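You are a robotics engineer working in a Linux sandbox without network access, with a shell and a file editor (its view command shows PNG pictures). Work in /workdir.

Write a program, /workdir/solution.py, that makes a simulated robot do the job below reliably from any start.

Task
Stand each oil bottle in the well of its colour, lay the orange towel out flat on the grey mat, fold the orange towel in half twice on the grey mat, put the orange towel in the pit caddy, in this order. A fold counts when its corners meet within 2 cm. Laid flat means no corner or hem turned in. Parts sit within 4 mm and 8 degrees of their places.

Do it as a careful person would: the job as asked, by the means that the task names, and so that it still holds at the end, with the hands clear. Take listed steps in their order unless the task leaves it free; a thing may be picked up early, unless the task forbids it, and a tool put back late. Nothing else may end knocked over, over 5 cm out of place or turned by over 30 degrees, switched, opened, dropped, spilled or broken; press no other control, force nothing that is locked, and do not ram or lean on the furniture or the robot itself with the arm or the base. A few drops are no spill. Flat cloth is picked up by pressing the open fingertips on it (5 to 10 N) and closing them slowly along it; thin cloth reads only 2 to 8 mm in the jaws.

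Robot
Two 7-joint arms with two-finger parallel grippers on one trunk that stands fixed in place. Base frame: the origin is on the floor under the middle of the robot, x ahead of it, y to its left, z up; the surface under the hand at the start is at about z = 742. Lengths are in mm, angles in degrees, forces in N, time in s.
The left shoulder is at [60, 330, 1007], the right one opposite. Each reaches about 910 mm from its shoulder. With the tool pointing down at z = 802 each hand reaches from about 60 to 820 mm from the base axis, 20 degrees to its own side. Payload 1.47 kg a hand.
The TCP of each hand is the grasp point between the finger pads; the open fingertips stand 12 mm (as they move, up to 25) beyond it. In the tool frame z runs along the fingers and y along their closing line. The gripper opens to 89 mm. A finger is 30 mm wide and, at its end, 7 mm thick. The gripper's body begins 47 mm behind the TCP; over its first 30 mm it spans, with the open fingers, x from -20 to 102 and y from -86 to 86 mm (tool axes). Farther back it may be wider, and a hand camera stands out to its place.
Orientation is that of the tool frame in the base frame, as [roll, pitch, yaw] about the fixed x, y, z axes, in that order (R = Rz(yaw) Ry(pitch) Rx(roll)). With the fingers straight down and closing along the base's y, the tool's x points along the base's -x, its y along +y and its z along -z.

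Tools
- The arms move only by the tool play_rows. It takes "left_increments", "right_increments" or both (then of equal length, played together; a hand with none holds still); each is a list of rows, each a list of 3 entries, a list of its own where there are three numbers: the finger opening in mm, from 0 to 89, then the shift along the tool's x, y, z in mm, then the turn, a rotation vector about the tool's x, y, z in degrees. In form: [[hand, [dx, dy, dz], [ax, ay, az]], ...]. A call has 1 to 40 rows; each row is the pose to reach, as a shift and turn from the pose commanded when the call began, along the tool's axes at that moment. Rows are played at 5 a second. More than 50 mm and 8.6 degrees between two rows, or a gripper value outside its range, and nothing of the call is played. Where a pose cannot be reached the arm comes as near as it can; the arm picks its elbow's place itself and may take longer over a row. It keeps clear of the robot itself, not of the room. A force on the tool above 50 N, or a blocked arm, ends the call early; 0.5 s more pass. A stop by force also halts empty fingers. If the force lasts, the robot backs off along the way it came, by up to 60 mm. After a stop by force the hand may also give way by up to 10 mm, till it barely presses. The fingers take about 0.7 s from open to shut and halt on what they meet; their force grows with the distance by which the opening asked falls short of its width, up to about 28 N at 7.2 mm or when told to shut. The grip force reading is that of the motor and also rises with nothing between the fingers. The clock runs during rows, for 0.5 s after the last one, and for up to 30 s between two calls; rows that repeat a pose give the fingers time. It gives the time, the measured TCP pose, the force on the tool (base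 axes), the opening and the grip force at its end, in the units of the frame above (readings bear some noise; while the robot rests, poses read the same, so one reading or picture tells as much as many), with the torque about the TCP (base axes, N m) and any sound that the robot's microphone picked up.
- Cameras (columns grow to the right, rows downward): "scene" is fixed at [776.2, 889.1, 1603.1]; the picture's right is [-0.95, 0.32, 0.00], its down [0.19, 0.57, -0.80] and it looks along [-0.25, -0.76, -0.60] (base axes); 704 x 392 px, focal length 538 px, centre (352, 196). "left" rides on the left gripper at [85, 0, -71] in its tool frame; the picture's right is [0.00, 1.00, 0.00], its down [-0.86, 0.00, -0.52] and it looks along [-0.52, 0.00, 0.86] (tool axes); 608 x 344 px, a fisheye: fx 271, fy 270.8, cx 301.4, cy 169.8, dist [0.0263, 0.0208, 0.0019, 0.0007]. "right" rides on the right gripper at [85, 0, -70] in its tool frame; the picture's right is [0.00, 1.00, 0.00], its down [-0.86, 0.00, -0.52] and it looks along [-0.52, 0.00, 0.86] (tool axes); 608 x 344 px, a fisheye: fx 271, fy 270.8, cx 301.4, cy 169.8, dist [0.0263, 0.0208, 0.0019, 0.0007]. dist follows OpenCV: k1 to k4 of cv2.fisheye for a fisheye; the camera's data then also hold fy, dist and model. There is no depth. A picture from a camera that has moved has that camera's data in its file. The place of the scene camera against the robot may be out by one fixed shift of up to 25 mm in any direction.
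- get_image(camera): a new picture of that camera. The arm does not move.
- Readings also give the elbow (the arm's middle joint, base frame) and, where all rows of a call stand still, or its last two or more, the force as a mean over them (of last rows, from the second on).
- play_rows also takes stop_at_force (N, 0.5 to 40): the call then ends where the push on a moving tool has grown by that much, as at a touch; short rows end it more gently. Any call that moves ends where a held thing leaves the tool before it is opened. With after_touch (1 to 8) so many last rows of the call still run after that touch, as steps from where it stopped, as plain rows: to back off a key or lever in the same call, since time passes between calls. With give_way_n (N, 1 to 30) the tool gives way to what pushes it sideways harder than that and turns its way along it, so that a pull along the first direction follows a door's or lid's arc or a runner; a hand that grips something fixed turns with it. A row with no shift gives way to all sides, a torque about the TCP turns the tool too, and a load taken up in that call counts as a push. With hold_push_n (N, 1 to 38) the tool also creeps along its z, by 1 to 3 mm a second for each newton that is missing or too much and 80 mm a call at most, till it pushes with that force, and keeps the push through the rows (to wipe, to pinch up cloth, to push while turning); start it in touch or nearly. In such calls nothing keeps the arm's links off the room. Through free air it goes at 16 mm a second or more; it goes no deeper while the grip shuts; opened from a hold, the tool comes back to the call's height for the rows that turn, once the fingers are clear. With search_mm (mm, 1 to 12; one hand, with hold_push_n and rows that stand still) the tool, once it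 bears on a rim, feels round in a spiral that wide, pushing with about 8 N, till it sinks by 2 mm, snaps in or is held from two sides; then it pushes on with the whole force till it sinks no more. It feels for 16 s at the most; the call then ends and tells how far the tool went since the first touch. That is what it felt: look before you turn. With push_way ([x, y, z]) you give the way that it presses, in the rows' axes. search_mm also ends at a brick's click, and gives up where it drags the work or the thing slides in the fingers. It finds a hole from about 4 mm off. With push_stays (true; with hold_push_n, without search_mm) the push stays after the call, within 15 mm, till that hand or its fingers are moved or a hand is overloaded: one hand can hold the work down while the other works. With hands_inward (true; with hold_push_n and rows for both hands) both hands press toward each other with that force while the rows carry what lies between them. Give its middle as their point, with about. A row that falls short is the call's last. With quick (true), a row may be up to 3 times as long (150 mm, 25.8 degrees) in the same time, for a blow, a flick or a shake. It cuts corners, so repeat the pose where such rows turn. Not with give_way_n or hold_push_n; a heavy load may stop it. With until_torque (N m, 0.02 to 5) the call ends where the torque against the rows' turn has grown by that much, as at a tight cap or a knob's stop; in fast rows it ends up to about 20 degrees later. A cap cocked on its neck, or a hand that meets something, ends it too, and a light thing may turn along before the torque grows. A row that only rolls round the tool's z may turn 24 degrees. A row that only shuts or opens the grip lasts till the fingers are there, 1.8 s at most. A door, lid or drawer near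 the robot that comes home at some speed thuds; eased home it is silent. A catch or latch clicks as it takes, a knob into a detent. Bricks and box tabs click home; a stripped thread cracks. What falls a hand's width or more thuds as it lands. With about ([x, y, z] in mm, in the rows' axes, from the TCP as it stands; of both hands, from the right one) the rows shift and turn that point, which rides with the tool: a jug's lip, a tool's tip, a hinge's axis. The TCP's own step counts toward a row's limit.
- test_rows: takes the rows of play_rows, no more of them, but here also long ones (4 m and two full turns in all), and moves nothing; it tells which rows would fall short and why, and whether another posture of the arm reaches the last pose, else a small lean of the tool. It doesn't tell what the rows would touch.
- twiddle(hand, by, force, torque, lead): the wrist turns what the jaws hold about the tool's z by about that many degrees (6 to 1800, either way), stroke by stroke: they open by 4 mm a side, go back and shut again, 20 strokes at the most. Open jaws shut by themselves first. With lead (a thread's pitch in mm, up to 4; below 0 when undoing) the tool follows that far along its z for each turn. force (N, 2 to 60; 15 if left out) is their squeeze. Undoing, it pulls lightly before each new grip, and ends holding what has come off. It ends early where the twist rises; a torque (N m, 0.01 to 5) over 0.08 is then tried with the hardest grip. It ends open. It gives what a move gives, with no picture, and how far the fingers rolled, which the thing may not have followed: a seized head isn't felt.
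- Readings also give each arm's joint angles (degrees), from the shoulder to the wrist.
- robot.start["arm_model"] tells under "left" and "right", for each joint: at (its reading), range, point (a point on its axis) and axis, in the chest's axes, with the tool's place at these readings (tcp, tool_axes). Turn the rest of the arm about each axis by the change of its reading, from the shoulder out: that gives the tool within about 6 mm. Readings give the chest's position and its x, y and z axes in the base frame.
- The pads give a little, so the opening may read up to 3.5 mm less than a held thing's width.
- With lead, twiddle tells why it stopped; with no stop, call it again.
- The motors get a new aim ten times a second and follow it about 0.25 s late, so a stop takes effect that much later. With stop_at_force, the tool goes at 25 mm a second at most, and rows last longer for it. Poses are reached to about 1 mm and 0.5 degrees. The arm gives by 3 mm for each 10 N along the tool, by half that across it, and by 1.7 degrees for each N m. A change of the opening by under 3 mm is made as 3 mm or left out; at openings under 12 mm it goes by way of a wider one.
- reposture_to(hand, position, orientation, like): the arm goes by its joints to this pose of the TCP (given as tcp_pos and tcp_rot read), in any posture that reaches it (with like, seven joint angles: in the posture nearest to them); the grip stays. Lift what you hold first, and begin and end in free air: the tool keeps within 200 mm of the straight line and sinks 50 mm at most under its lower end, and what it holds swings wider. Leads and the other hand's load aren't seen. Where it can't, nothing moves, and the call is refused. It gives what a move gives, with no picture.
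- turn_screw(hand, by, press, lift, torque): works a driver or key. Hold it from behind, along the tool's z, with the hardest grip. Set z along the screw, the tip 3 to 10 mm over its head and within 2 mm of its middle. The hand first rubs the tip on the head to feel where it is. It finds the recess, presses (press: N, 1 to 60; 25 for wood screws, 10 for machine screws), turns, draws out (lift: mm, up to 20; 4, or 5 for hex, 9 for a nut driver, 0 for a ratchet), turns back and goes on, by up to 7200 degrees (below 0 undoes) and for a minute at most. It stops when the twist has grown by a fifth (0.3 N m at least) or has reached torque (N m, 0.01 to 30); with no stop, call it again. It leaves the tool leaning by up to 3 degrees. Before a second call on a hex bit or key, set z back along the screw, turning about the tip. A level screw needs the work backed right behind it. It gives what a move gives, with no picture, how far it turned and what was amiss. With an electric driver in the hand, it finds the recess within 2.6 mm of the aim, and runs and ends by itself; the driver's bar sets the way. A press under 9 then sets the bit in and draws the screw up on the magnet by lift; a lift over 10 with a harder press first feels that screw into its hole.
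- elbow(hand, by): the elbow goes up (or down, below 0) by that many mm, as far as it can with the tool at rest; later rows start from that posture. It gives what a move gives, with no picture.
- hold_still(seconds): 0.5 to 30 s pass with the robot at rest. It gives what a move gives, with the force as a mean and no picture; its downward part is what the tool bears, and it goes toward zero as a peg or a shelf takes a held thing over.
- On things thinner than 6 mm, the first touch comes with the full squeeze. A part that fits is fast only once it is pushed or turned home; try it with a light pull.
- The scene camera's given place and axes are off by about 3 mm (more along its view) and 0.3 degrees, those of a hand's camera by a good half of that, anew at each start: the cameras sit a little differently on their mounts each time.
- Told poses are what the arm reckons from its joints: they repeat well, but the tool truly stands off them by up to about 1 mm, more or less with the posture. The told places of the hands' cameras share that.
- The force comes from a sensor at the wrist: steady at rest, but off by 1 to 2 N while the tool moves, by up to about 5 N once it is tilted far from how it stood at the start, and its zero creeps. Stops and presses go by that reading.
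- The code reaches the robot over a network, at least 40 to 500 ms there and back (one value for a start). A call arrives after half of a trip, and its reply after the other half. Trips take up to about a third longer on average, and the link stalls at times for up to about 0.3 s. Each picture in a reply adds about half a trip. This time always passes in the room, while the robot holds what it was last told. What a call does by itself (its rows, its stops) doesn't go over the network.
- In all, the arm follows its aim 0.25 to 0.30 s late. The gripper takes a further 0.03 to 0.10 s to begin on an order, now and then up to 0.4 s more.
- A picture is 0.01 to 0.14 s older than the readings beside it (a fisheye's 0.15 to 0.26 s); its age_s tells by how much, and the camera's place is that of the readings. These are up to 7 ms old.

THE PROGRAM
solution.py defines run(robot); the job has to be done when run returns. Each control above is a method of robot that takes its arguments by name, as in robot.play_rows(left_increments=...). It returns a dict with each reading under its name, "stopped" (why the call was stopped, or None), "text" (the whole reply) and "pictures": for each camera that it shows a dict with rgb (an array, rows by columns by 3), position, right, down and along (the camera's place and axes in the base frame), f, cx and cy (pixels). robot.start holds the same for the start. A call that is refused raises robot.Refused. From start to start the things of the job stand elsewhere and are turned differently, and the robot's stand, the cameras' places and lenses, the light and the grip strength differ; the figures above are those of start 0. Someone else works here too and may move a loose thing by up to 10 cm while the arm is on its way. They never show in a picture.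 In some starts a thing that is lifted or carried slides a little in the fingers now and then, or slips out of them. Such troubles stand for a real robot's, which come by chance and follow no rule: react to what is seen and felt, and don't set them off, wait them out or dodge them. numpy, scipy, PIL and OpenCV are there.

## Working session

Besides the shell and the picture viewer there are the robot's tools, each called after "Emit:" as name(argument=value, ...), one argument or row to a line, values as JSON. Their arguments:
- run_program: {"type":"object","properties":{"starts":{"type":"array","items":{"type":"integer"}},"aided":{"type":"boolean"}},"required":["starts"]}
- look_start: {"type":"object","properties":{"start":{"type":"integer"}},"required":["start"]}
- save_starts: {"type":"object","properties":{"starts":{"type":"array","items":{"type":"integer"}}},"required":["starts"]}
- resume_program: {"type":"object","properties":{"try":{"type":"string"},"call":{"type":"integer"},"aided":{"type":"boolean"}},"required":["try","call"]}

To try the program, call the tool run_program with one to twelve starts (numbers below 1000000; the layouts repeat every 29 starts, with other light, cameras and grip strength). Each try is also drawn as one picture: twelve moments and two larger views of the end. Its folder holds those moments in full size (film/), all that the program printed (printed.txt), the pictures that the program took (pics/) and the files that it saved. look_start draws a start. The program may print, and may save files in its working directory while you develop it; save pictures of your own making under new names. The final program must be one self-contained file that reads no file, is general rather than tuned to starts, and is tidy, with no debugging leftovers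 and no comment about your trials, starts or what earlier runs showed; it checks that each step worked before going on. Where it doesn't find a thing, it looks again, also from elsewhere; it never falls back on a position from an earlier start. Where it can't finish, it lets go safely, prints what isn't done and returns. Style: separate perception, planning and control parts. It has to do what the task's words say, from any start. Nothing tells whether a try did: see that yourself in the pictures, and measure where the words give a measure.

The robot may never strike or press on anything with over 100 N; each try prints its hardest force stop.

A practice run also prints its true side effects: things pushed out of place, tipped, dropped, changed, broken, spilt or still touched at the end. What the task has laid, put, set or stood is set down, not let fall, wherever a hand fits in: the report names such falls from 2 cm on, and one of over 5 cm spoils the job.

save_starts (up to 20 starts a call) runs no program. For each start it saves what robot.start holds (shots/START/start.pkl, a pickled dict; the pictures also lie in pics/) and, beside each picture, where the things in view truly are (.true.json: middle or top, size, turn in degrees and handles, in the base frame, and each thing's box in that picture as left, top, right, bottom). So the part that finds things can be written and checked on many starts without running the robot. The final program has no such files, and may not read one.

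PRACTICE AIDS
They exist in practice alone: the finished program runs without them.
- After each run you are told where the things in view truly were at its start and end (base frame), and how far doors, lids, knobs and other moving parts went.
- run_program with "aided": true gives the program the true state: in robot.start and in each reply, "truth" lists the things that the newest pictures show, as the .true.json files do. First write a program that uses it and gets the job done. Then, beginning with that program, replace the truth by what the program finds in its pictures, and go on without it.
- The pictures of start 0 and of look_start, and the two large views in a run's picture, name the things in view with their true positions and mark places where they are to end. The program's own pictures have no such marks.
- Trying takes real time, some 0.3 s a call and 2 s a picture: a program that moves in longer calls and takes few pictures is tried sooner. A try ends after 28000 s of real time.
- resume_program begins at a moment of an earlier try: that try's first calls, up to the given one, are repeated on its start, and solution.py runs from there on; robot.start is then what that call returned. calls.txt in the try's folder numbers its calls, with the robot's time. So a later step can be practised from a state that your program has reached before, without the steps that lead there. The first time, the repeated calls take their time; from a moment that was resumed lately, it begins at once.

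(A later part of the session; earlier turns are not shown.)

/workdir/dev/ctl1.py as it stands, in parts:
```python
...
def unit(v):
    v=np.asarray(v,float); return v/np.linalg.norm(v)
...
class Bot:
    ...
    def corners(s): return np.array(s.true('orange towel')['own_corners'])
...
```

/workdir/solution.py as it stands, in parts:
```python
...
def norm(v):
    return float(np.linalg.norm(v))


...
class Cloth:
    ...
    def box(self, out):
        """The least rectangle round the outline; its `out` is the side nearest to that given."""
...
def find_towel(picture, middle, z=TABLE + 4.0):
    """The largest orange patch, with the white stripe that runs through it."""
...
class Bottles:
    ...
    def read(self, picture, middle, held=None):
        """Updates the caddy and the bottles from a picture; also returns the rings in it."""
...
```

```bash
cd /workdir && for s in 1 26 20; do echo == $s; tail -n 32 runs/040_start$s/log.txt | cut -c1-330; done
```

```text
== 1
   . 158.5 play l15 [429.1, -201.0, 769.8] F[0.1, -0.6, 2.3] w43.6/0.5 q[34, 52, 30, 79, -28, 56, -18] e[260, 162, 1150] {'stop_at_force': 2.5} stopped in row 14 (left hand): the force on the tool changed by as much as was asked;  now lies on the row's line, as far along as the tool got 
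   . 161.9 play r15 [435.7, -414.2, 769.6] F[-0.1, -0.2, 1.6] w44.4/0.4 q[-25, 8, 12, 147, -4, 26, 78] e[145, -358, 1290] {'stop_at_force': 2.5} stopped in row 14 (right hand): the force on the tool changed by as much as was asked;  now lies on the row's line, as far along as the tool got 
   . 163.1 play l3 [429.2, -201.2, 768.8] F[-1.0, 1.8, 6.9] w43.9/1.1 q[34, 52, 30, 79, -28, 56, -18] e[260, 161, 1150] r3 [435.9, -414.5, 768.7] F[-1.8, 0.1, 6.6] w44.9/1.0 q[-25, 8, 12, 147, -4, 26, 78] e[147, -359, 1290] {'hold_push_n': 7.0}  
   . 166.1 play l9 [430.5, -201.7, 769.4] F[0.5, 0.3, 7.2] w4.3/27.9 q[34, 52, 30, 79, -28, 56, -18] e[260, 162, 1150] r9 [436.3, -414.9, 769.9] F[-0.6, -0.3, 6.1] w4.3/27.8 q[-26, 8, 12, 147, -3, 26, 78] e[146, -359, 1291] {'hold_push_n': 7.0}  
   . 169.0 play l11 [428.6, -201.7, 970.7] F[0.0, -0.4, 0.0] w4.3/27.8 q[36, 42, 33, 62, -22, 82, -23] e[226, 172, 1195] r11 [435.5, -414.6, 971.8] F[0.4, 0.1, -0.7] w4.3/28.1 q[-24, -17, 11, 133, 3, 64, 73] e[33, -306, 1302]   
   . 171.2 play l7 [473.9, -80.6, 964.8] F[-0.3, 0.0, 0.3] w4.3/27.8 q[17, 26, 35, 88, -15, 71, -36] e[210, 251, 1252] r7 [474.5, -293.2, 964.8] F[0.1, -0.3, -0.6] w4.3/27.7 q[-18, -10, 22, 128, 5, 62, 91] e[61, -310, 1303]   
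   . 172.8 hold {'seconds': 1.0}  
   . 174.5 play l5 [433.7, -80.5, 920.8] F[-0.1, -0.2, 0.1] w4.3/28.3 q[17, 22, 36, 101, -14, 62, -33] e[194, 257, 1263] r5 [434.3, -294.3, 920.0] F[0.1, -0.1, -0.4] w4.3/28.3 q[-17, -16, 22, 140, 7, 54, 90] e[33, -301, 1301]   
   . 176.3 play l6 [374.2, -80.5, 864.3] F[0.0, -0.2, 0.3] w4.3/27.9 q[19, 19, 36, 114, -15, 51, -27] e[179, 256, 1269] r6 [373.4, -292.9, 864.9] F[0.2, -0.1, -0.1] w4.3/27.7 q[-14, -23, 22, 156, 11, 46, 88] e[-2, -295, 1295]   
   . 178.5 play l8 [293.5, -80.0, 792.3] F[0.2, -0.1, 0.3] w4.3/27.8 q[22, 21, 38, 127, -21, 38, -15] e[181, 244, 1264] r8 [300.7, -292.6, 791.4] F[0.3, 0.1, -0.3] w4.3/28.0 q[-15, -13, 25, 161, 8, 46, 92] e[48, -304, 1302]   
   . 179.6 play l2 [274.6, -80.8, 777.0] F[0.7, 0.3, 3.3] w4.3/27.5 q[25, 22, 37, 129, -23, 35, -11] e[182, 239, 1263] r2 [284.2, -292.1, 776.2] F[1.8, 0.0, 5.6] w4.3/28.0 q[-15, -10, 26, 162, 6, 45, 95] e[61, -305, 1304]   
   . 186.8 play l3 [274.4, -80.6, 775.4] F[-0.6, -0.1, 0.8] w30.0/0.0 q[25, 22, 37, 129, -23, 35, -11] e[182, 238, 1262] r3 [285.1, -291.8, 778.1] F[-0.6, 0.1, 1.5] w30.0/0.1 q[-15, -10, 26, 162, 6, 45, 95] e[59, -306, 1303]   
   . 188.7 play l6 [275.0, -80.3, 925.3] F[-0.3, 0.0, 0.3] w30.0/0.0 q[17, 2, 46, 122, -2, 56, -26] e[93, 280, 1299] r6 [283.4, -292.6, 924.3] F[0.0, 0.0, -0.4] w30.0/0.0 q[-12, -33, 20, 151, 9, 79, 90] e[-53, -287, 1278]   
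   . 192.5 play l16 [519.4, 400.7, 1079.2] F[-0.3, 0.0, 0.5] w88.8/0.0 q[-16, -3, 7, 101, 0, 81, -9] e[99, 333, 1302] r16 [385.5, -170.9, 1031.3] F[0.0, -0.1, -0.5] w88.8/0.0 q[11, -32, 17, 138, 0, 63, 26] e[-55, -336, 1281]   
pic 8 right [[442, -318, 746], [437, -61, 744], [451, -61, 749], [451, -316, 750]] 0.52
   . 194.4 play l4 [519.8, 399.9, 1080.3] F[-0.4, 0.0, 0.3] w88.8/0.1 q[-16, -2, 8, 101, 0, 82, -9] e[100, 334, 1301] r4 [381.3, -79.4, 917.1] F[0.0, -0.1, 0.0] w43.9/0.1 q[13, -9, 24, 135, 5, 54, 34] e[56, -309, 1304]   
   . 195.7 play r3 [381.9, -79.6, 826.7] F[0.1, -0.1, -0.4] w43.9/0.0 q[13, 2, 25, 141, -1, 37, 39] e[112, -295, 1298]   
   . 199.0 play r15 [383.1, -78.9, 772.4] F[-0.2, 0.0, 1.6] w43.9/0.5 q[15, 11, 22, 142, -10, 28, 45] e[157, -283, 1284] {'stop_at_force': 2.5} stopped in row 14 (right hand): the force on the tool changed by as much as was asked;  now lies on the row's line, as far along as the tool got 
   . 200.2 play r3 [383.2, -79.6, 770.3] F[-1.2, -0.6, 7.3] w44.9/1.3 q[15, 12, 22, 142, -10, 28, 46] e[158, -284, 1284] {'hold_push_n': 9.0}  
   . 202.7 play r9 [384.8, -94.2, 772.6] F[-0.2, 3.0, 8.9] w6.8/16.8 q[13, 10, 22, 144, -8, 27, 42] e[151, -289, 1287] {'hold_push_n': 9.0}  
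   . 204.2 play r4 [380.2, -118.9, 809.7] F[0.4, 0.1, -0.5] w4.8/27.6 q[10, 1, 23, 146, -1, 34, 34] e[107, -301, 1298]   
   . 205.4 play r3 [382.6, -144.0, 838.7] F[-0.1, 0.1, -0.1] w4.8/28.0 q[9, -6, 21, 147, 3, 39, 28] e[73, -309, 1303]   
   . 206.7 play r3 [382.0, -187.7, 848.5] F[0.1, -0.1, 0.2] w4.8/27.8 q[10, -14, 9, 154, 25, 38, -1] e[41, -325, 1303]   
   . 207.9 play r3 [381.8, -230.6, 844.3] F[0.2, 0.1, -0.1] w4.8/27.9 q[8, -13, -4, 156, 41, 43, -28] e[45, -336, 1303]   
   . 209.1 play r3 [382.5, -264.3, 823.6] F[-0.3, 0.0, -0.5] w4.8/28.0 q[4, -3, -15, 152, 52, 53, -51] e[93, -341, 1302]   
   . 210.1 play r2 [382.1, -279.7, 803.2] F[-0.1, 0.0, 0.0] w4.3/27.5 q[0, 7, -19, 148, 58, 63, -64] e[146, -346, 1291]   
   . 211.1 play r2 [381.4, -281.1, 787.5] F[-0.3, -0.2, -0.1] w4.3/27.4 q[0, 11, -18, 147, 59, 63, -67] e[164, -346, 1285]   
   . 213.0 play r3 [381.3, -280.7, 787.7] F[-0.3, 0.1, 0.9] w43.6/0.1 q[0, 11, -18, 147, 59, 63, -67] e[163, -346, 1285]   
   . 214.6 play r5 [381.4, -321.5, 832.8] F[-0.3, -0.3, 0.1] w43.6/0.1 q[-4, 4, -22, 145, 49, 69, -61] e[129, -353, 1294]   
   . 215.8 play r3 [381.6, -320.7, 932.9] F[-0.3, -0.1, 0.0] w43.6/0.2 q[-5, -11, -22, 142, 40, 78, -46] e[49, -349, 1303]   
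   . 218.7 play l11 [519.9, 400.1, 1080.2] F[-0.1, 0.0, 0.3] w88.8/0.0 q[-16, -2, 7, 101, 0, 82, -9] e[100, 334, 1301] r11 [391.0, -238.4, 991.5] F[0.0, -0.1, -0.2] w88.8/0.0 q[-5, -33, 20, 143, 7, 62, 10] e[-55, -302, 1280]   
pic 9 right [[444, -315, 745], [434, -61, 747], [442, -313, 760], [453, -312, 750]] 0.4
== 26
   . 219.4 play l15 [529.8, -187.3, 769.8] F[0.1, 0.2, 1.3] w44.0/0.2 q[40, 62, 14, 56, -14, 64, -35] e[267, 136, 1099] {'stop_at_force': 2.5} stopped in row 14 (left hand): the force on the tool changed by as much as was asked;  now lies on the row's line, as far along as the tool got 
   . 222.9 play r15 [535.3, -400.0, 769.4] F[-0.3, -0.3, 1.9] w44.4/0.6 q[-12, 21, 4, 126, -2, 33, 83] e[210, -359, 1262] {'stop_at_force': 2.5} stopped in row 14 (right hand): the force on the tool changed by as much as was asked;  now lies on the row's line, as far along as the tool got 
   . 224.4 play l3 [530.4, -187.9, 768.4] F[-1.3, 1.3, 6.6] w44.4/0.9 q[40, 62, 14, 55, -14, 64, -35] e[267, 137, 1097] r3 [535.3, -400.3, 768.5] F[-0.5, 0.7, 5.9] w44.8/0.8 q[-12, 21, 4, 126, -2, 33, 82] e[212, -359, 1262] {'hold_push_n': 7.0}  
   . 233.4 play l9 [531.3, -188.6, 769.8] F[0.5, 0.1, 6.8] w6.8/5.4 q[40, 62, 14, 55, -14, 64, -35] e[266, 136, 1097] r9 [536.3, -400.7, 769.8] F[-0.1, -0.4, 7.2] w6.0/7.2 q[-12, 21, 4, 126, -2, 32, 82] e[211, -360, 1262] {'hold_push_n': 7.0}  
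   . 236.3 play l11 [527.3, -185.1, 968.0] F[0.0, -0.1, -0.2] w6.0/4.6 q[38, 42, 17, 60, -12, 71, -35] e[234, 172, 1190] r11 [535.4, -399.9, 971.6] F[0.3, -0.3, 0.0] w4.4/20.6 q[-12, 2, 4, 113, 0, 65, 81] e[123, -340, 1298]   
   . 238.6 play l4 [574.9, -129.6, 963.4] F[0.1, 0.3, -0.7] w6.0/3.9 q[33, 43, 16, 58, -12, 74, -43] e[252, 189, 1185] r4 [576.7, -343.1, 964.5] F[0.2, -0.3, 0.0] w4.4/20.9 q[-8, 9, 7, 106, -1, 65, 90] e[158, -337, 1288]   
   . 240.3 hold {'seconds': 1.0}  
   . 242.1 play l5 [535.1, -130.4, 920.2] F[-0.4, 0.3, -0.4] w6.0/4.2 q[34, 43, 16, 64, -12, 74, -40] e[246, 183, 1186] r5 [536.1, -343.1, 920.6] F[-0.4, 0.0, 0.0] w4.4/20.6 q[-8, 4, 6, 120, -1, 56, 90] e[132, -334, 1295]   
   . 244.1 play l6 [475.4, -131.2, 864.7] F[0.4, 0.3, -0.4] w6.0/4.6 q[34, 36, 18, 86, -12, 60, -35] e[226, 197, 1215] r6 [475.9, -341.6, 864.4] F[0.6, 0.3, -0.2] w4.4/20.6 q[-8, -2, 6, 137, 0, 45, 89] e[104, -330, 1301]   
   . 246.4 play l8 [396.3, -130.4, 793.4] F[0.4, 0.1, 0.0] w6.0/4.4 q[38, 33, 18, 103, -14, 46, -27] e[208, 193, 1224] r8 [395.8, -343.6, 792.3] F[0.3, 0.0, 0.2] w4.4/20.8 q[-8, -5, 6, 156, 1, 28, 88] e[89, -328, 1303]   
   . 247.7 play l2 [376.4, -131.3, 775.7] F[0.9, -0.1, 1.6] w6.0/4.5 q[39, 33, 18, 107, -15, 42, -25] e[205, 189, 1225] r2 [377.4, -343.0, 776.5] F[1.0, -0.6, 2.8] w4.8/20.6 q[-8, -4, 6, 160, 1, 24, 87] e[89, -328, 1303]   
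   . 254.3 play l3 [375.8, -131.3, 775.5] F[-0.2, -0.3, -0.2] w30.0/0.2 q[39, 33, 18, 107, -15, 42, -25] e[205, 189, 1225] r3 [375.7, -343.3, 775.8] F[-0.3, -0.5, 0.3] w29.6/0.0 q[-8, -4, 6, 160, 2, 25, 86] e[89, -329, 1302]   
   . 256.3 play l6 [376.6, -131.8, 925.1] F[-0.1, -0.3, 0.1] w30.0/0.0 q[36, 20, 22, 99, -8, 62, -29] e[168, 225, 1263] r6 [375.7, -343.0, 925.9] F[0.1, -0.2, 0.1] w29.6/0.0 q[-8, -28, 5, 150, 3, 58, 85] e[-29, -313, 1291]   
   . 260.2 play l16 [520.6, 400.3, 1080.3] F[0.4, -0.1, -0.2] w88.8/0.0 q[0, -3, -9, 101, 0, 81, -8] e[99, 338, 1301] r16 [449.4, -236.5, 1023.8] F[0.5, -0.1, 0.9] w88.8/0.1 q[14, -30, 1, 142, -7, 48, 19] e[-40, -353, 1286]   
pic 9 right [[542, -367, 747], [545, -110, 745], [553, -109, 750], [554, -367, 754]] 0.51
   . 263.1 play l4 [520.0, 399.5, 1080.5] F[0.1, -0.2, 0.1] w88.8/0.0 q[0, -3, -9, 101, 0, 81, -8] e[97, 337, 1302] r4 [481.0, -132.8, 918.0] F[0.2, 0.1, -0.2] w44.4/0.0 q[18, 2, 7, 123, 0, 55, 26] e[117, -304, 1298]   
   . 264.5 play r3 [481.7, -131.0, 828.0] F[0.1, 0.2, 0.5] w44.4/0.1 q[19, 11, 7, 128, -2, 41, 27] e[161, -289, 1284]   
   . 267.8 play r15 [481.7, -131.7, 772.7] F[-0.1, 0.3, 2.0] w44.4/0.1 q[19, 18, 6, 130, -4, 32, 27] e[193, -277, 1268] {'stop_at_force': 2.5} stopped in row 13 (right hand): the force on the tool changed by as much as was asked;  now lies on the row's line, as far along as the tool got 
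   . 269.2 play r3 [481.7, -131.6, 770.8] F[-0.3, -0.5, 7.5] w44.8/1.0 q[19, 19, 6, 130, -4, 32, 28] e[194, -278, 1268] {'hold_push_n': 9.0}  
   . 271.7 play r9 [482.6, -146.3, 773.1] F[0.2, 3.0, 8.9] w13.2/20.4 q[18, 18, 6, 131, -3, 31, 26] e[190, -283, 1271] {'hold_push_n': 9.0}  
   . 274.0 play r4 [480.0, -170.2, 808.9] F[0.3, 0.2, -0.2] w11.2/15.4 q[16, 11, 5, 132, -2, 37, 22] e[163, -296, 1284]   
   . 275.3 play r3 [481.2, -196.5, 837.4] F[0.0, -0.4, 0.1] w11.2/15.3 q[13, 6, 4, 133, -1, 41, 18] e[141, -306, 1293]   
   . 276.6 play r3 [481.0, -238.5, 848.4] F[0.3, -0.2, 0.0] w10.8/14.4 q[6, 2, 2, 137, 21, 41, -9] e[123, -321, 1297]   
   . 278.1 play r3 [480.9, -282.1, 842.3] F[0.6, -0.9, -0.1] w10.4/13.5 q[-2, 6, -3, 135, 38, 49, -32] e[140, -335, 1294]   
   . 279.4 play r3 [482.0, -313.9, 824.4] F[0.8, -0.9, 0.1] w10.0/12.5 q[-9, 14, -6, 130, 48, 60, -49] e[178, -355, 1279]   
   . 281.1 play r2 [480.2, -330.1, 801.9] F[2.0, -1.0, -0.2] w8.8/18.6 q[-15, 22, -7, 126, 53, 68, -59] e[212, -376, 1259]   
   . 282.0 play r1 [481.4, -332.5, 788.9] F[1.3, -1.1, 0.3] w8.8/18.9 q[-15, 25, -7, 125, 54, 68, -60] e[221, -380, 1251]   
   . 284.1 play r3 [481.1, -332.3, 788.9] F[1.8, -1.0, 0.4] w43.6/0.0 q[-15, 25, -7, 125, 54, 68, -60] e[221, -380, 1251]   
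   . 285.8 play r5 [480.9, -372.1, 833.8] F[1.2, -0.4, -0.2] w43.6/0.1 q[-18, 21, -9, 122, 48, 75, -57] e[202, -384, 1263]   
   . 287.1 play r3 [481.1, -371.4, 933.7] F[1.3, -0.8, -0.1] w43.6/0.0 q[-18, 10, -10, 119, 44, 84, -46] e[151, -369, 1287]   
   . 290.1 play l11 [519.9, 399.8, 1080.5] F[0.0, 0.4, -0.2] w88.8/0.1 q[0, -3, -9, 101, 0, 81, -8] e[97, 337, 1302] r11 [441.6, -303.5, 976.7] F[-0.1, -0.2, 0.9] w88.8/0.1 q[-14, -32, 18, 150, 12, 43, -6] e[-48, -287, 1280]   
pic 10 right [[544, -362, 746], [547, -342, 763], [547, -366, 761], [556, -362, 752]] 0.27
== 20
   . 195.2 play l15 [427.1, 69.5, 769.9] F[0.7, -1.1, 1.1] w43.7/0.0 q[23, 17, 12, 133, -6, 31, -48] e[179, 266, 1272] {'stop_at_force': 2.5} stopped in row 14 (left hand): the force on the tool changed by as much as was asked;  now lies on the row's line, as far along as the tool got 
   . 198.6 play r15 [437.4, -144.8, 769.4] F[-0.1, 0.0, 2.1] w44.1/0.9 q[3, 14, 22, 139, -11, 29, 122] e[175, -305, 1280] {'stop_at_force': 2.5} stopped in row 14 (right hand): the force on the tool changed by as much as was asked;  now lies on the row's line, as far along as the tool got 
   . 199.9 play l3 [427.9, 69.3, 768.6] F[-1.4, 0.9, 7.2] w44.1/1.4 q[23, 17, 12, 133, -6, 30, -48] e[181, 267, 1272] r3 [437.2, -145.1, 768.6] F[-1.1, -0.9, 6.5] w44.1/0.6 q[3, 14, 22, 139, -11, 29, 122] e[175, -304, 1280] {'hold_push_n': 7.0}  
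   . 203.3 play l9 [428.4, 68.3, 770.4] F[-1.3, -0.1, 7.2] w4.7/27.5 q[23, 17, 12, 133, -6, 30, -48] e[179, 267, 1272] r9 [438.1, -144.6, 769.6] F[1.2, -0.6, 5.9] w4.3/27.5 q[3, 14, 22, 139, -11, 29, 122] e[175, -304, 1280] {'hold_push_n': 7.0}  
   . 206.4 play l11 [428.1, 68.7, 971.0] F[0.3, -1.5, -0.9] w4.7/27.9 q[21, -3, 14, 120, 1, 64, -53] e[86, 305, 1303] r11 [437.2, -146.2, 971.8] F[-0.4, 1.0, -0.5] w4.3/28.0 q[1, -10, 23, 126, 5, 63, 109] e[54, -309, 1304]   
   . 207.7 play l3 [477.4, 73.0, 965.5] F[0.0, -0.9, -0.7] w4.7/27.9 q[20, 4, 12, 112, -1, 64, -57] e[125, 295, 1295] r3 [476.7, -140.0, 964.4] F[-0.1, 0.0, -0.2] w4.3/27.7 q[1, -2, 24, 120, 1, 62, 114] e[96, -309, 1302]   
   . 209.2 hold {'seconds': 1.0}  
   . 210.9 play l5 [436.9, 73.2, 920.4] F[0.2, -0.9, -0.5] w4.7/28.0 q[21, 0, 14, 124, 0, 55, -56] e[106, 299, 1298] r5 [435.9, -141.1, 920.5] F[-0.1, 0.6, -0.2] w4.3/27.8 q[2, -6, 24, 131, 3, 55, 114] e[73, -307, 1303]   
   . 212.7 play l6 [377.2, 72.5, 864.8] F[0.2, -0.8, -0.5] w4.7/27.8 q[23, -3, 16, 139, 2, 44, -53] e[85, 303, 1302] r6 [377.5, -139.8, 865.3] F[-0.3, 0.0, -0.2] w4.3/27.9 q[5, -11, 26, 146, 7, 44, 116] e[46, -308, 1304]   
   . 214.9 play l8 [297.2, 72.6, 791.8] F[0.2, -0.8, -0.4] w4.7/27.5 q[27, -2, 21, 153, 1, 29, -44] e[85, 296, 1302] r8 [297.3, -140.6, 791.4] F[0.1, 0.0, -0.2] w4.3/27.5 q[10, -12, 31, 162, 13, 28, 120] e[38, -306, 1303]   
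   . 216.0 play l2 [277.0, 72.2, 775.8] F[0.6, -0.2, 1.3] w4.7/27.5 q[28, -1, 22, 156, 0, 25, -40] e[88, 293, 1301] r2 [278.0, -138.1, 777.1] F[-0.3, 0.6, 4.9] w4.3/28.2 q[10, -9, 34, 163, 11, 28, 123] e[50, -301, 1303]   
   . 218.2 play l3 [276.5, 72.4, 775.6] F[-0.3, -0.6, 0.2] w29.6/0.1 q[28, -1, 22, 156, 0, 25, -40] e[87, 292, 1300] r3 [278.7, -137.9, 777.9] F[0.1, 0.0, 0.0] w30.4/0.0 q[10, -10, 34, 162, 11, 29, 123] e[50, -301, 1303]   
   . 220.0 play l6 [276.7, 72.9, 925.2] F[-0.1, -0.4, -0.5] w29.6/0.0 q[31, -24, 18, 147, 9, 57, -47] e[-14, 354, 1294] r6 [277.7, -139.7, 925.1] F[0.1, 0.1, -0.4] w30.4/0.1 q[14, -35, 25, 152, 15, 64, 117] e[-69, -339, 1274]   
   . 223.9 play l16 [520.1, 401.1, 1077.8] F[0.3, -0.3, -0.6] w88.9/0.1 q[-4, -2, -5, 101, 0, 81, -9] e[99, 336, 1301] r16 [352.2, -34.0, 1024.8] F[-0.1, -0.2, -0.2] w88.9/0.0 q[26, -24, 23, 134, -8, 55, 53] e[-18, -346, 1293]   
pic 10 right [[432, -152, 745], [424, 104, 751], [468, 84, 744], [448, -172, 744]] 0.54
   . 225.9 play l4 [520.0, 400.1, 1081.0] F[0.2, -0.3, -0.5] w88.9/0.1 q[-4, -2, -5, 101, 0, 82, -9] e[99, 336, 1301] r4 [397.4, 77.3, 916.7] F[0.4, 0.0, 0.1] w44.1/0.0 q[26, 16, 26, 108, -8, 59, 58] e[161, -253, 1277]   
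   . 227.1 play r2 [397.0, 77.2, 827.7] F[0.2, -0.1, -0.1] w44.1/0.0 q[28, 23, 24, 114, -13, 46, 62] e[190, -236, 1258]   
   . 230.5 play r15 [398.5, 78.0, 771.8] F[0.0, -0.2, 2.0] w44.5/0.9 q[30, 30, 21, 114, -16, 40, 64] e[213, -218, 1237] {'stop_at_force': 2.5} stopped in row 14 (right hand): the force on the tool changed by as much as was asked;  now lies on the row's line, as far along as the tool got 
   . 231.8 play r3 [398.3, 78.2, 770.0] F[-1.3, -1.3, 7.5] w44.9/1.6 q[30, 30, 21, 114, -16, 40, 64] e[214, -217, 1235] {'hold_push_n': 9.0}  
   . 234.2 play r9 [397.9, 63.1, 771.6] F[0.3, 2.6, 7.3] w7.4/13.3 q[28, 28, 21, 117, -16, 38, 62] e[209, -227, 1243] {'hold_push_n': 9.0}  
   . 235.6 play r4 [395.2, 36.0, 811.5] F[0.1, 0.1, -0.7] w7.4/13.5 q[25, 20, 23, 122, -12, 41, 58] e[180, -250, 1266]   
   . 236.8 play r3 [394.6, 8.1, 842.1] F[-0.2, 0.1, -0.6] w7.4/12.8 q[22, 12, 24, 125, -7, 44, 53] e[152, -270, 1283]   
   . 238.3 play r4 [393.6, -37.9, 852.7] F[-0.1, 0.2, -0.4] w7.4/12.7 q[13, 1, 25, 140, 19, 32, 25] e[104, -297, 1300]   
   . 239.7 play r4 [391.5, -82.5, 846.6] F[0.0, 0.0, -0.3] w7.4/12.6 q[11, -5, 20, 148, 52, 31, -12] e[80, -308, 1303]   
   . 240.9 play r3 [390.3, -118.6, 827.4] F[0.1, 0.3, -0.4] w7.0/12.6 q[7, -2, 12, 151, 73, 40, -42] e[99, -315, 1302]   
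   . 242.1 play r2 [389.6, -135.4, 802.2] F[0.3, -0.3, -0.3] w7.0/11.8 q[2, 6, 7, 151, 81, 48, -59] e[140, -320, 1294]   
   . 242.9 play r1 [389.2, -138.2, 789.1] F[0.3, 0.0, -0.6] w7.0/12.4 q[2, 8, 7, 150, 83, 48, -62] e[153, -320, 1289]   
   . 244.7 play r3 [389.1, -138.3, 789.0] F[0.3, 0.3, -0.4] w44.5/0.1 q[2, 8, 7, 150, 83, 48, -62] e[153, -320, 1289]   
   . 247.1 play r5 [389.5, -177.1, 833.5] F[0.1, 0.1, -0.7] w44.5/0.1 q[-2, -2, 3, 152, 70, 54, -53] e[104, -328, 1300]   
   . 248.3 play r3 [389.3, -177.8, 933.8] F[0.3, -0.1, -0.1] w44.5/0.1 q[-3, -19, 2, 151, 59, 64, -35] e[16, -326, 1300]   
   . 251.2 play l11 [519.8, 400.4, 1079.9] F[0.3, -0.3, -0.4] w88.9/0.1 q[-4, -2, -5, 101, 0, 81, -9] e[99, 336, 1301] r11 [337.9, -94.9, 977.3] F[-0.2, -0.1, -0.2] w88.9/0.1 q[-8, -48, 49, 147, 28, 55, 21] e[-127, -263, 1229]   
pic 11 right [[436, -147, 744], [414, -166, 761], [454, -169, 755], [454, -167, 744]] 0.29
```

```bash
cd /workdir && cat > dev/chk_f.py <<'E'
import sys,glob,pickle,os,re; sys.path.insert(0,'/workdir'); os.chdir('/tmp')
from solution import *
for r in sorted(glob.glob('/workdir/runs/039_*')+glob.glob('/workdir/runs/040_*')):
    m=re.search(r'\[(\d+)\] \S+ FLAT',open(r+'/printed.txt').read())
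    if not m: continue
    n=int(m.group(1)); d=pickle.load(open(glob.glob(r+f'/v_{n:02d}_*')[0],'rb')); p=d['pic']
    c=np.array([t for t in d['truth'] if t['name']=='orange towel'][0]['own_corners'],float)
    o=sorted(range(4),key=lambda i:c[i,0]); nl,nr=sorted(o[:2],key=lambda i:-c[i,1]); fl,fr=sorted(o[2:],key=lambda i:-c[i,1])
    c=c[[nl,nr,fr,fl]]; cl=find_towel(p,p['position'][:2]); b=cl.box([1,0]); q=cl.corners(b)
    log=open(r+'/log.txt').read(); pin=re.search(rf'^pic {n} .*?play l9 (\[.*?\]).*? r9 (\[.*?\])',log,re.S|re.M)
    s=''
    if pin:
        L,R=(np.array(eval(g)) for g in pin.groups())
        u=unit((c[3]-c[0]+c[2]-c[1])[:2])
        s=f"pinch from far L {(c[3]-L)[:2]@u:.0f} R {(c[2]-R)[:2]@u:.0f} from near L {(L-c[0])[:2]@u:.0f} R {(R-c[1])[:2]@u:.0f} "+re.search(r'L \[.*',open(r+'/printed.txt').read()).group(0)
    print(r[-11:],'len',round(norm(c[3]-c[0])),round(norm(c[2]-c[1])),'box',round(b.depth),'ex',np.int32(np.round(q[:,0]-c[:,0])),'ey',np.int32(np.round(q[:,1]-c[:,1])),'z',np.int32(c[:,2]-742),s)
E
python3 dev/chk_f.py; grep -c '!! off' runs/040_*/log.txt; grep -h '!! off' runs/040_*/log.txt | head -20; grep -n "def flip" -A28 dev/ctl1.py
```

```text
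039_start10 len 374 373 box 378 ex [2 1 3 2] ey [ 1 -4  2  6] z [2 2 2 2] 
039_start13 len 251 254 box 260 ex [ 1  0  6 -2] ey [ 0 -9 -8  0] z [2 2 2 3] 
039_start14 len 371 374 box 380 ex [-1  3  7  5] ey [ 0 -6  0  2] z [3 2 2 2] 
039_start17 len 373 370 box 378 ex [-4 -1  0 -3] ey [ 6 -7 -1  6] z [2 2 2 2] 
039_start19 len 373 372 box 377 ex [ 4 -3  1  0] ey [5 1 3 3] z [5 3 4 5] 
039_start22 len 376 374 box 378 ex [5 5 2 3] ey [ 14 -10   3   9] z [2 2 2 2] 
/039_start6 len 373 370 box 381 ex [-1  8  9  5] ey [ 7 -5 -3  2] z [2 2 5 2] 
/039_start7 len 375 373 box 381 ex [ 0 -1  3 -2] ey [ 2 -8 -1  1] z [2 2 7 5] 
/039_start8 len 374 372 box 379 ex [ 1  0  6 -1] ey [8 4 5 6] z [2 2 7 2] 
/040_start1 len 373 374 box 380 ex [-2  6  3  1] ey [2 1 1 8] z [2 2 2 2] pinch from far L 189 R 186 from near L 184 R 188 L [-14.0, 0.0, -5.0] R [-9.0, -2.0, -4.0]
040_start11 len 374 371 box 378 ex [ 9 -2  5  1] ey [7 6 2 4] z [ 4  3 11  5] pinch from far L 185 R 185 from near L 189 R 185 L [-9.0, -5.0, -6.0] R [-9.0, -4.0, -15.0]
040_start12 len 374 374 box 381 ex [0 1 4 2] ey [ 3 -1 -3  2] z [ 2  2 10  2] pinch from far L 188 R 187 from near L 186 R 187 L [-5.0, -5.0, -6.0] R [-11.0, -5.0, -6.0]
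040_start14 len 374 375 box 382 ex [1 3 6 6] ey [ 1 -4 -5  0] z [2 2 2 4] pinch from far L 188 R 184 from near L 186 R 191 L [-14.0, 1.0, 0.0] R [-14.0, 1.0, 3.0]
040_start20 len 368 373 box 383 ex [-8 -4  2  0] ey [ 1 -1 -4 -1] z [2 2 2 2] pinch from far L 192 R 188 from near L 176 R 185 L [-44.0, 20.0, 7.0] R [-16.0, 20.0, 1.0]
040_start26 len 371 371 box 377 ex [ 3  1  2 -1] ey [4 2 0 1] z [2 2 6 2] pinch from far L 188 R 186 from near L 183 R 185 L [-8.0, -1.0, -5.0] R [-12.0, 0.0, -7.0]
/040_start3 len 364 369 box 370 ex [8 5 2 3] ey [ 7 -8  2  4] z [2 2 2 2] pinch from far L 180 R 185 from near L 184 R 184 L [-7.0, 0.0, -4.0] R [-17.0, -2.0, 0.0]
/040_start9 len 363 361 box 370 ex [ 6 -7  3  3] ey [10  8  0  5] z [ 2  4 12  3] pinch from far L 183 R 182 from near L 181 R 179 L [-15.0, -5.0, -4.0] R [-29.0, -6.0, -9.0]
runs/040_start1/log.txt:1
runs/040_start11/log.txt:0
runs/040_start12/log.txt:0
runs/040_start14/log.txt:0
runs/040_start20/log.txt:0
runs/040_start26/log.txt:1
runs/040_start3/log.txt:0
runs/040_start9/log.txt:0
   !! off left [-1.6, -1.3, -8.5] 0.7 stretch 640 roll 21
   !! off left [0.6, 1.1, -8.6] 0.7 stretch 640 roll 50
132:def flip(b,h,src,dst,opening=44,force=8,inset=27,short=4,side=0,lean=45,apex=0.78,zend=790,pics=True,shift=True):
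133-    """src: middle of the edge that moves, dst: middle of the edge it goes to"""
134-    u=unit(dst-src); L=np.linalg.norm(dst-src); n=np.array([-u[1],u[0]])
135-    yaw=pick_yaw(h,src,heading(u))
136-    p=src+u*inset; sh=u*(opening/2-4) if shift else u*0
137-    pinch2(b,{h:(p,yaw,(0,0))},opening=opening,force=force,rows=6,shift={h:sh})
138-    if pics: b.pic(h,'grip')
139-    a=inset+opening/2; r=L/2-a; mid=src+u*L/2
140-    path=[]
141-    for t in (0.2,0.35,0.5,0.65,0.8,0.92,1.0):
142-        l=lean*np.clip((t-0.35)/0.55,0,1)
143-        s=-r*np.cos(np.pi*t)-short*t; z=745+(zend-18-745)*t+apex*r*np.sin(np.pi*t)
144-        tip=mid+u*s+n*side*t
145-        path.append(P(tip+u*25*np.sin(np.radians(l)),z+25*np.cos(np.radians(l)),yaw,0,-u*l))
146-    b.move(**{h:path[:3]},step=15)
147-    if pics: b.pic('scene','hang');b.pic(h)
148-    b.move(**{h:path[3:]},step=15)
149-    if pics: b.pic('scene','laid')
150-    print(grips(b))
151-    b.move(**{h:b.pose(h)._replace(grip=opening)},rows=3)
152-    b.move(**{h:b.pose(h)._replace(pos=b.pose(h).pos+np.r_[u*40,45])},step=15)
153-def look(h,pt,dist,yaw=None,tilt=21,limit=625):
154-    a=az(h,pt); yaw=a if yaw is None else yaw
155-    for extra in range(0,70,2):
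156-        lean=tilt*way(yaw)+extra*way(a)
157-        R=rot(P(pt,0,yaw,89,lean)); ray=R.apply([-np.sin(np.radians(21)),0,np.cos(np.radians(21))])
158-        pos=np.asarray(pt,float)-dist*ray-R.apply([85,0,-71])
159-        p=P(pos[:2],pos[2],yaw,89,lean)
160-        if stretch(h,p)<limit: break
```

```bash
cd /workdir && for r in 010 011 012 013 014 015 020 021 022; do for d in runs/${r}_*; do echo == $d; tail -c 700 $d/printed.txt; done; done; cat dev/e17.py; cat > dev/chk_l.py <<'E'
import sys,glob,pickle,os,re; import numpy as np
for r in sorted(glob.glob('/workdir/runs/039_*')+glob.glob('/workdir/runs/040_*')):
    log=open(r+'/log.txt').read()
    for m in re.finditer(r"play l\d+ (\[[^\]]*\])[^\n]*? r\d+ (\[[^\]]*\])[^\n]*\n(?:[^\n]*!![^\n]*\n)*[^\n]*hold \{'seconds': 1.0\}(.*?)^pic \d+ \w+ (\[\[.*?\]\]) (\S+)",log,re.S|re.M):
        L,R=np.array(eval(m.group(1))),np.array(eval(m.group(2)))
        if L[2]<1050: continue
        e=re.findall(r"play l\d+ (\[[^\]]*\])[^\n]*? r\d+ (\[[^\]]*\])",m.group(3))[3]; l,rr=map(np.array,map(eval,e))
        c=np.array(eval(m.group(4)),float); o=sorted(range(4),key=lambda i:c[i,0]); nl,nr=sorted(o[:2],key=lambda i:-c[i,1]); fl,fr=sorted(o[2:],key=lambda i:-c[i,1])
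        mid=(l+rr)/2
        print(r[-11:],'span',round(l[1]-rr[1]),'top',np.int32((L+R)/2-mid),'nl',np.int32(c[nl]-mid)[:2],'nr',np.int32(c[nr]-mid)[:2],'fl',np.int32(c[fl]-mid)[:2],'fr',np.int32(c[fr]-mid)[:2],m.group(5))
E
python3 dev/chk_l.py
```

```text
== runs/010_start0
.8)]
  t=119.0 l [ 459.6 -100.1  793. ] err [-1.6  0.7 -6.6] 0.0d F [-0.2, 0.3, -0.7] w 0.0/23.1 roll 23 q [21, 39, 31, 98, -25, 50, 38] stopped in row 3 (left hand): the held thing left the tool; the comman
left 30 10 12 hold [770.7, 769.6, 11.3, 13.5, (3.2, 3.5), (3.2, 3.8), (0.0, 23.1)]
left 40 7 8 hold2 [770.0, 769.6, 7.0, 5.0, (4.5, 28.0), (4.5, 27.7), (4.5, 28.0)]
left 40 7 4 hold [769.7, 769.8, 7.1, 3.5, (4.5, 28.0), (4.5, 27.6), (4.5, 28.0)]
right 45 7 1 hold [769.5, 770.0, 6.7, 2.3, (4.5, 27.7), (4.5, 27.7), (4.5, 27.9)]
right 30 5 10 hold [771.0, 771.4, 5.6, 3.3, (8.0, 20.8), (7.5, 20.1), (3.5, 9.3)]
right 60 7 6 hold [767.0, 770.5, 7.5, 3.1, (6.8, 16.2), (6.8, 15.9), (6.0, 15.0)]
== runs/011_start0
d in row 3 (right hand): the held thing left the tool; the comma
  t=64.2 r [ 389.4 -327.4  830.6] err [ -78.6   52.6 -309.4] 20.2d F [0.1, -0.1, -0.4] w 0.0/23.1 roll 7 q [12, -13, -12, 156, -5, 37, 24] stopped in row 3 (right hand): the held thing left the tool; the comma
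width 330.7 [(4.5, 27.7), (0.0, 23.3)]
  towel hang [[781.0, -80.0, 917.0], [776.0, -136.0, 1113.0], [825.0, -46.0, 824.0], [788.0, -219.0, 744.0]] 0.16 1143.0
  towel laid [[533.0, -65.0, 744.0], [356.0, -126.0, 748.0], [647.0, -69.0, 745.0], [750.0, -189.0, 769.0]] 0.41 772.0
[(4.0, 27.5), (0.0, 23.3)]
  towel laid [[533.0, -65.0, 744.0], [352.0, -113.0, 744.0], [647.0, -69.0, 745.0], [750.0, -189.0, 769.0]] 0.43 772.0
== runs/012_start0
[(769.5, 6.1), (769.3, 6.7)]
pinch 64.5 [(770.6, 6.6), (771.5, 7.7)] [(4.5, 27.6), (4.5, 27.9)]
  towel grip [[378.0, -329.0, 742.0], [473.0, -97.0, 743.0], [627.0, -151.0, 745.0], [611.0, -404.0, 746.0]] 0.58 773.0
width 230.9 [(4.5, 28.3), (4.0, 27.7)]
  towel hang [[757.0, -427.0, 1083.0], [770.0, -203.0, 1085.0], [764.0, -154.0, 776.0], [767.0, -409.0, 761.0]] 0.09 1118.0
  towel laid [[386.0, -425.0, 743.0], [363.0, -177.0, 744.0], [709.0, -161.0, 745.0], [705.0, -417.0, 747.0]] 0.92 759.0
[(4.0, 27.4), (4.0, 28.0)]
  towel laid [[403.0, -422.0, 744.0], [338.0, -180.0, 744.0], [709.0, -161.0, 745.0], [705.0, -417.0, 747.0]] 0.93 759.0
== runs/013_start0
7.4), (6.5, 5.5)]
  towel grip [[373.0, -292.0, 743.0], [452.0, -121.0, 743.0], [627.0, -150.0, 745.0], [614.0, -404.0, 746.0]] 0.57 772.0
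  t=62.4 l [ 462.1 -206.7 1133.8] err [-0.9 -1.7 -6.2] 0.4d F [-0.2, 0.0, -2.0] w 4.0/27.5 roll 53 q [33, 33, 36, 54, -22, 80, 62] 
width 204.4 [(4.5, 27.8), (6.0, 4.6)]
  towel hang [[740.0, -398.0, 1106.0], [754.0, -212.0, 1114.0], [832.0, -153.0, 817.0], [795.0, -396.0, 792.0]] 0.14 1141.0
  towel laid [[352.0, -396.0, 746.0], [351.0, -195.0, 746.0], [721.0, -157.0, 745.0], [722.0, -414.0, 747.0]] 0.97 760.0
[(4.0, 27.4), (6.0, 4.9)]
  towel laid [[353.0, -416.0, 744.0], [349.0, -176.0, 745.0], [722.0, -157.0, 745.0], [722.0, -414.0, 747.0]] 1.0 756.0
== runs/014_start0
pinch 97.8 [([536.2, -184.2, 770.0], [-0.5, 0.1, 7.1]), ([539.8, -397.9, 770.3], [0.3, 0.6, 8.5])] [(4.8, 21.2), (4.5, 27.9)]
  towel grip [[371.0, -421.0, 744.0], [367.0, -169.0, 745.0], [706.0, -158.0, 745.0], [705.0, -414.0, 747.0]] 0.92 761.0
  towel hang [[570.0, -400.0, 765.0], [583.0, -156.0, 770.0], [605.0, -150.0, 769.0], [589.0, -398.0, 768.0]] 0.08 957.0
  towel laid [[549.0, -406.0, 749.0], [553.0, -150.0, 746.0], [562.0, -146.0, 752.0], [558.0, -403.0, 752.0]] 0.49 767.0
[(4.8, 21.5), (4.5, 27.9)]
  towel laid [[549.0, -406.0, 749.0], [554.0, -151.0, 746.0], [563.0, -147.0, 752.0], [558.0, -403.0, 752.0]] 0.52 762.0
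== runs/015_start0
pinch 132.2 [([470.1, -274.4, 773.4], [-2.0, 0.4, 10.7])] [(88.8, 0.0), (10.8, 25.4)]
  towel grip [[553.0, -384.0, 749.0], [561.0, -176.0, 746.0], [570.0, -172.0, 753.0], [561.0, -381.0, 753.0]] 0.41 793.0
  towel hang [[548.0, -284.0, 781.0], [539.0, -250.0, 782.0], [559.0, -233.0, 802.0], [551.0, -310.0, 791.0]] 0.12 915.0
  towel laid [[554.0, -325.0, 744.0], [551.0, -302.0, 745.0], [570.0, -313.0, 755.0], [548.0, -346.0, 744.0]] 0.24 786.0
[(88.8, 0.0), (10.5, 24.6)]
  towel laid [[555.0, -321.0, 744.0], [553.0, -299.0, 745.0], [573.0, -311.0, 753.0], [550.0, -344.0, 744.0]] 0.26 787.0
== runs/020_start0
9.0], [543.0, -140.0, 753.0]] 0.2 790.0
  t=157.6 r [ 473.5 -215.4  894.2] err [-1.5 -0.4 -5.8] 0.5d F [0.1, 0.1, -0.6] w 17.2/21.5 roll -105 q [40, -2, -24, 132, -2, 50, 106] 
  towel hang [[512.0, -157.0, 833.0], [484.0, -167.0, 792.0], [490.0, -157.0, 798.0], [503.0, -141.0, 813.0]] 0.12 902.0
[(88.8, 0.1), (17.2, 22.4)]
  towel down [[568.0, -251.0, 759.0], [526.0, -265.0, 743.0], [567.0, -246.0, 744.0], [566.0, -233.0, 753.0]] 0.18 799.0
  t=170.5 r [ 512.9 -313.9  871.5] err [-2.1  1.1 -8.5] 0.4d F [0.1, 0.2, -0.4] w 69.5/0.1 roll -92 q [31, 5, -29, 129, 3, 47, 89] 
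  towel laid [[574.0, -243.0, 757.0], [526.0, -267.0, 744.0], [571.0, -240.0, 744.0], [569.0, -225.0, 752.0]] 0.22 804.0
== runs/021_start0
pinch 154.4 [([518.3, -204.3, 781.1], [-1.6, -0.9, 11.2])] [(88.8, 0.0), (17.5, 27.1)]
  towel grip [[543.0, -157.0, 765.0], [542.0, -154.0, 744.0], [551.0, -153.0, 749.0], [549.0, -139.0, 763.0]] 0.21 790.0
  towel hang [[448.0, -156.0, 937.0], [425.0, -155.0, 892.0], [435.0, -148.0, 903.0], [454.0, -140.0, 928.0]] 0.11 962.0
[(88.8, 0.1), (16.5, 23.0)]
  towel down [[575.0, -258.0, 769.0], [523.0, -260.0, 744.0], [543.0, -247.0, 744.0], [580.0, -242.0, 759.0]] 0.2 799.0
  towel laid [[590.0, -257.0, 767.0], [523.0, -263.0, 744.0], [545.0, -248.0, 744.0], [586.0, -240.0, 751.0]] 0.23 792.0
== runs/022_start0
.7], [2.3, -0.9, 12.3])] [(88.8, 0.0), (17.5, 27.1)]
  towel grip [[536.0, -151.0, 762.0], [541.0, -155.0, 745.0], [550.0, -151.0, 750.0], [538.0, -134.0, 753.0]] 0.21 784.0
  t=159.2 r [ 499.8 -212.6  953.3] err [-3.2 -0.6 -6.7] 0.6d F [0.2, 0.3, -0.7] w 16.5/24.8 roll -105 q [29, -2, -14, 121, 0, 61, 105] 
  towel hang [[537.0, -151.0, 820.0], [520.0, -160.0, 793.0], [527.0, -147.0, 797.0], [531.0, -133.0, 810.0]] 0.1 958.0
[(88.8, 0.1), (16.5, 24.3)]
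  towel down [[579.0, -249.0, 764.0], [580.0, -256.0, 744.0], [585.0, -242.0, 747.0], [586.0, -233.0, 758.0]] 0.23 797.0
  towel laid [[580.0, -249.0, 764.0], [581.0, -255.0, 744.0], [585.0, -242.0, 747.0], [586.0, -233.0, 758.0]] 0.25 784.0
def run(robot):
    b=Bot(robot)
    T={(t['name'],'top' in t):t for t in robot.start['truth']}
    c=np.array(T['pit caddy',False]['centre'][:2]); w=unit(c-np.array(T['pit caddy',True]['top'][:2]))
    b.repost('right',look('right',(520,-210,742),450,yaw=0))
    b.repost('left',look('left',(520,190,742),450,yaw=0))
    robot.hold_still(seconds=0.5)
    b.pic('right'); b.pic('left')
    tw=T['orange towel',False]['centre']
    b.move(left=look('left',(tw[0]+20,tw[1],750),330,yaw=-20),right=look('right',(480,-380,742),400))
    b.pic('left')
    yaw=pick_yaw('left',c,heading(w))
    b.move(left=look('left',np.r_[c+w*60,780],260,yaw)); b.pic('left')
    b.move(left=look('left',np.r_[c+w*120,780],170,yaw)); b.pic('left')
    b.move(left=look('left',np.r_[c+w*120,780],200,yaw,tilt=0)); b.pic('left')
    b.move(left=look('left',np.r_[c+w*40,820],170,yaw,tilt=0)); b.pic('left')
    y2=wrap(az('left',c)-np.sign(wrap(yaw-az('left',c)))*60)
    b.move(left=look('left',np.r_[c+w*60,780],260,y2)); b.pic('left')
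039_start10 span 193 top [369   4 361] nl [-19 118] nr [ -13 -120] fl [353 144] fr [ 359 -112] 1.0
039_start14 span 193 top [369   2 360] nl [ -9 127] nr [ -15 -117] fl [361 130] fr [ 358 -128] 0.99
039_start17 span 193 top [369   1 360] nl [ -8 120] nr [ -11 -117] fl [364 127] fr [ 358 -127] 0.99
039_start19 span 182 top [366   8 356] nl [-18 114] nr [ -10 -125] fl [354 133] fr [ 361 -124] 0.99
039_start22 span 180 top [368   2 360] nl [-15 110] nr [ -18 -114] fl [360 125] fr [ 355 -133] 0.98
/039_start6 span 190 top [370   0 360] nl [-15 118] nr [ -14 -116] fl [357 128] fr [ 355 -128] 1.0
/039_start7 span 194 top [369   7 361] nl [-18 120] nr [  -7 -117] fl [355 142] fr [ 365 -115] 1.0
/039_start8 span 180 top [369   2 360] nl [-14 115] nr [ -11 -129] fl [359 127] fr [ 360 -130] 1.0
/040_start1 span 189 top [367   7 361] nl [-18 120] nr [ -15 -123] fl [354 136] fr [ 358 -120] 0.99
040_start11 span 190 top [365   3 356] nl [-18 122] nr [ -16 -123] fl [336 145] fr [ 353 -110] 0.97
040_start11 span 190 top [364   3 356] nl [-14 121] nr [ -26 -123] fl [359 114] fr [ 343 -142] 0.99
040_start12 span 194 top [367   7 356] nl [-13 124] nr [ -13 -120] fl [360 135] fr [ 360 -122] 1.0
040_start14 span 194 top [368   3 359] nl [-15 122] nr [ -13 -120] fl [358 131] fr [ 361 -126] 0.99
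040_start20 span 190 top [374   0 362] nl [-10 121] nr [ -10 -123] fl [357 122] fr [ 362 -136] 0.99
040_start26 span 179 top [366   5 354] nl [-19 130] nr [ -15 -109] fl [345 126] fr [ 352 -131] 0.99
040_start26 span 176 top [367   7 356] nl [-13 114] nr [  -9 -131] fl [357 132] fr [ 361 -126] 0.99
/040_start3 span 192 top [367   5 360] nl [-17 122] nr [ -17 -117] fl [346 130] fr [ 351 -125] 0.98
/040_start9 span 182 top [369   1 360] nl [-17 114] nr [  -8 -133] fl [345 133] fr [ 352 -122] 0.96
```

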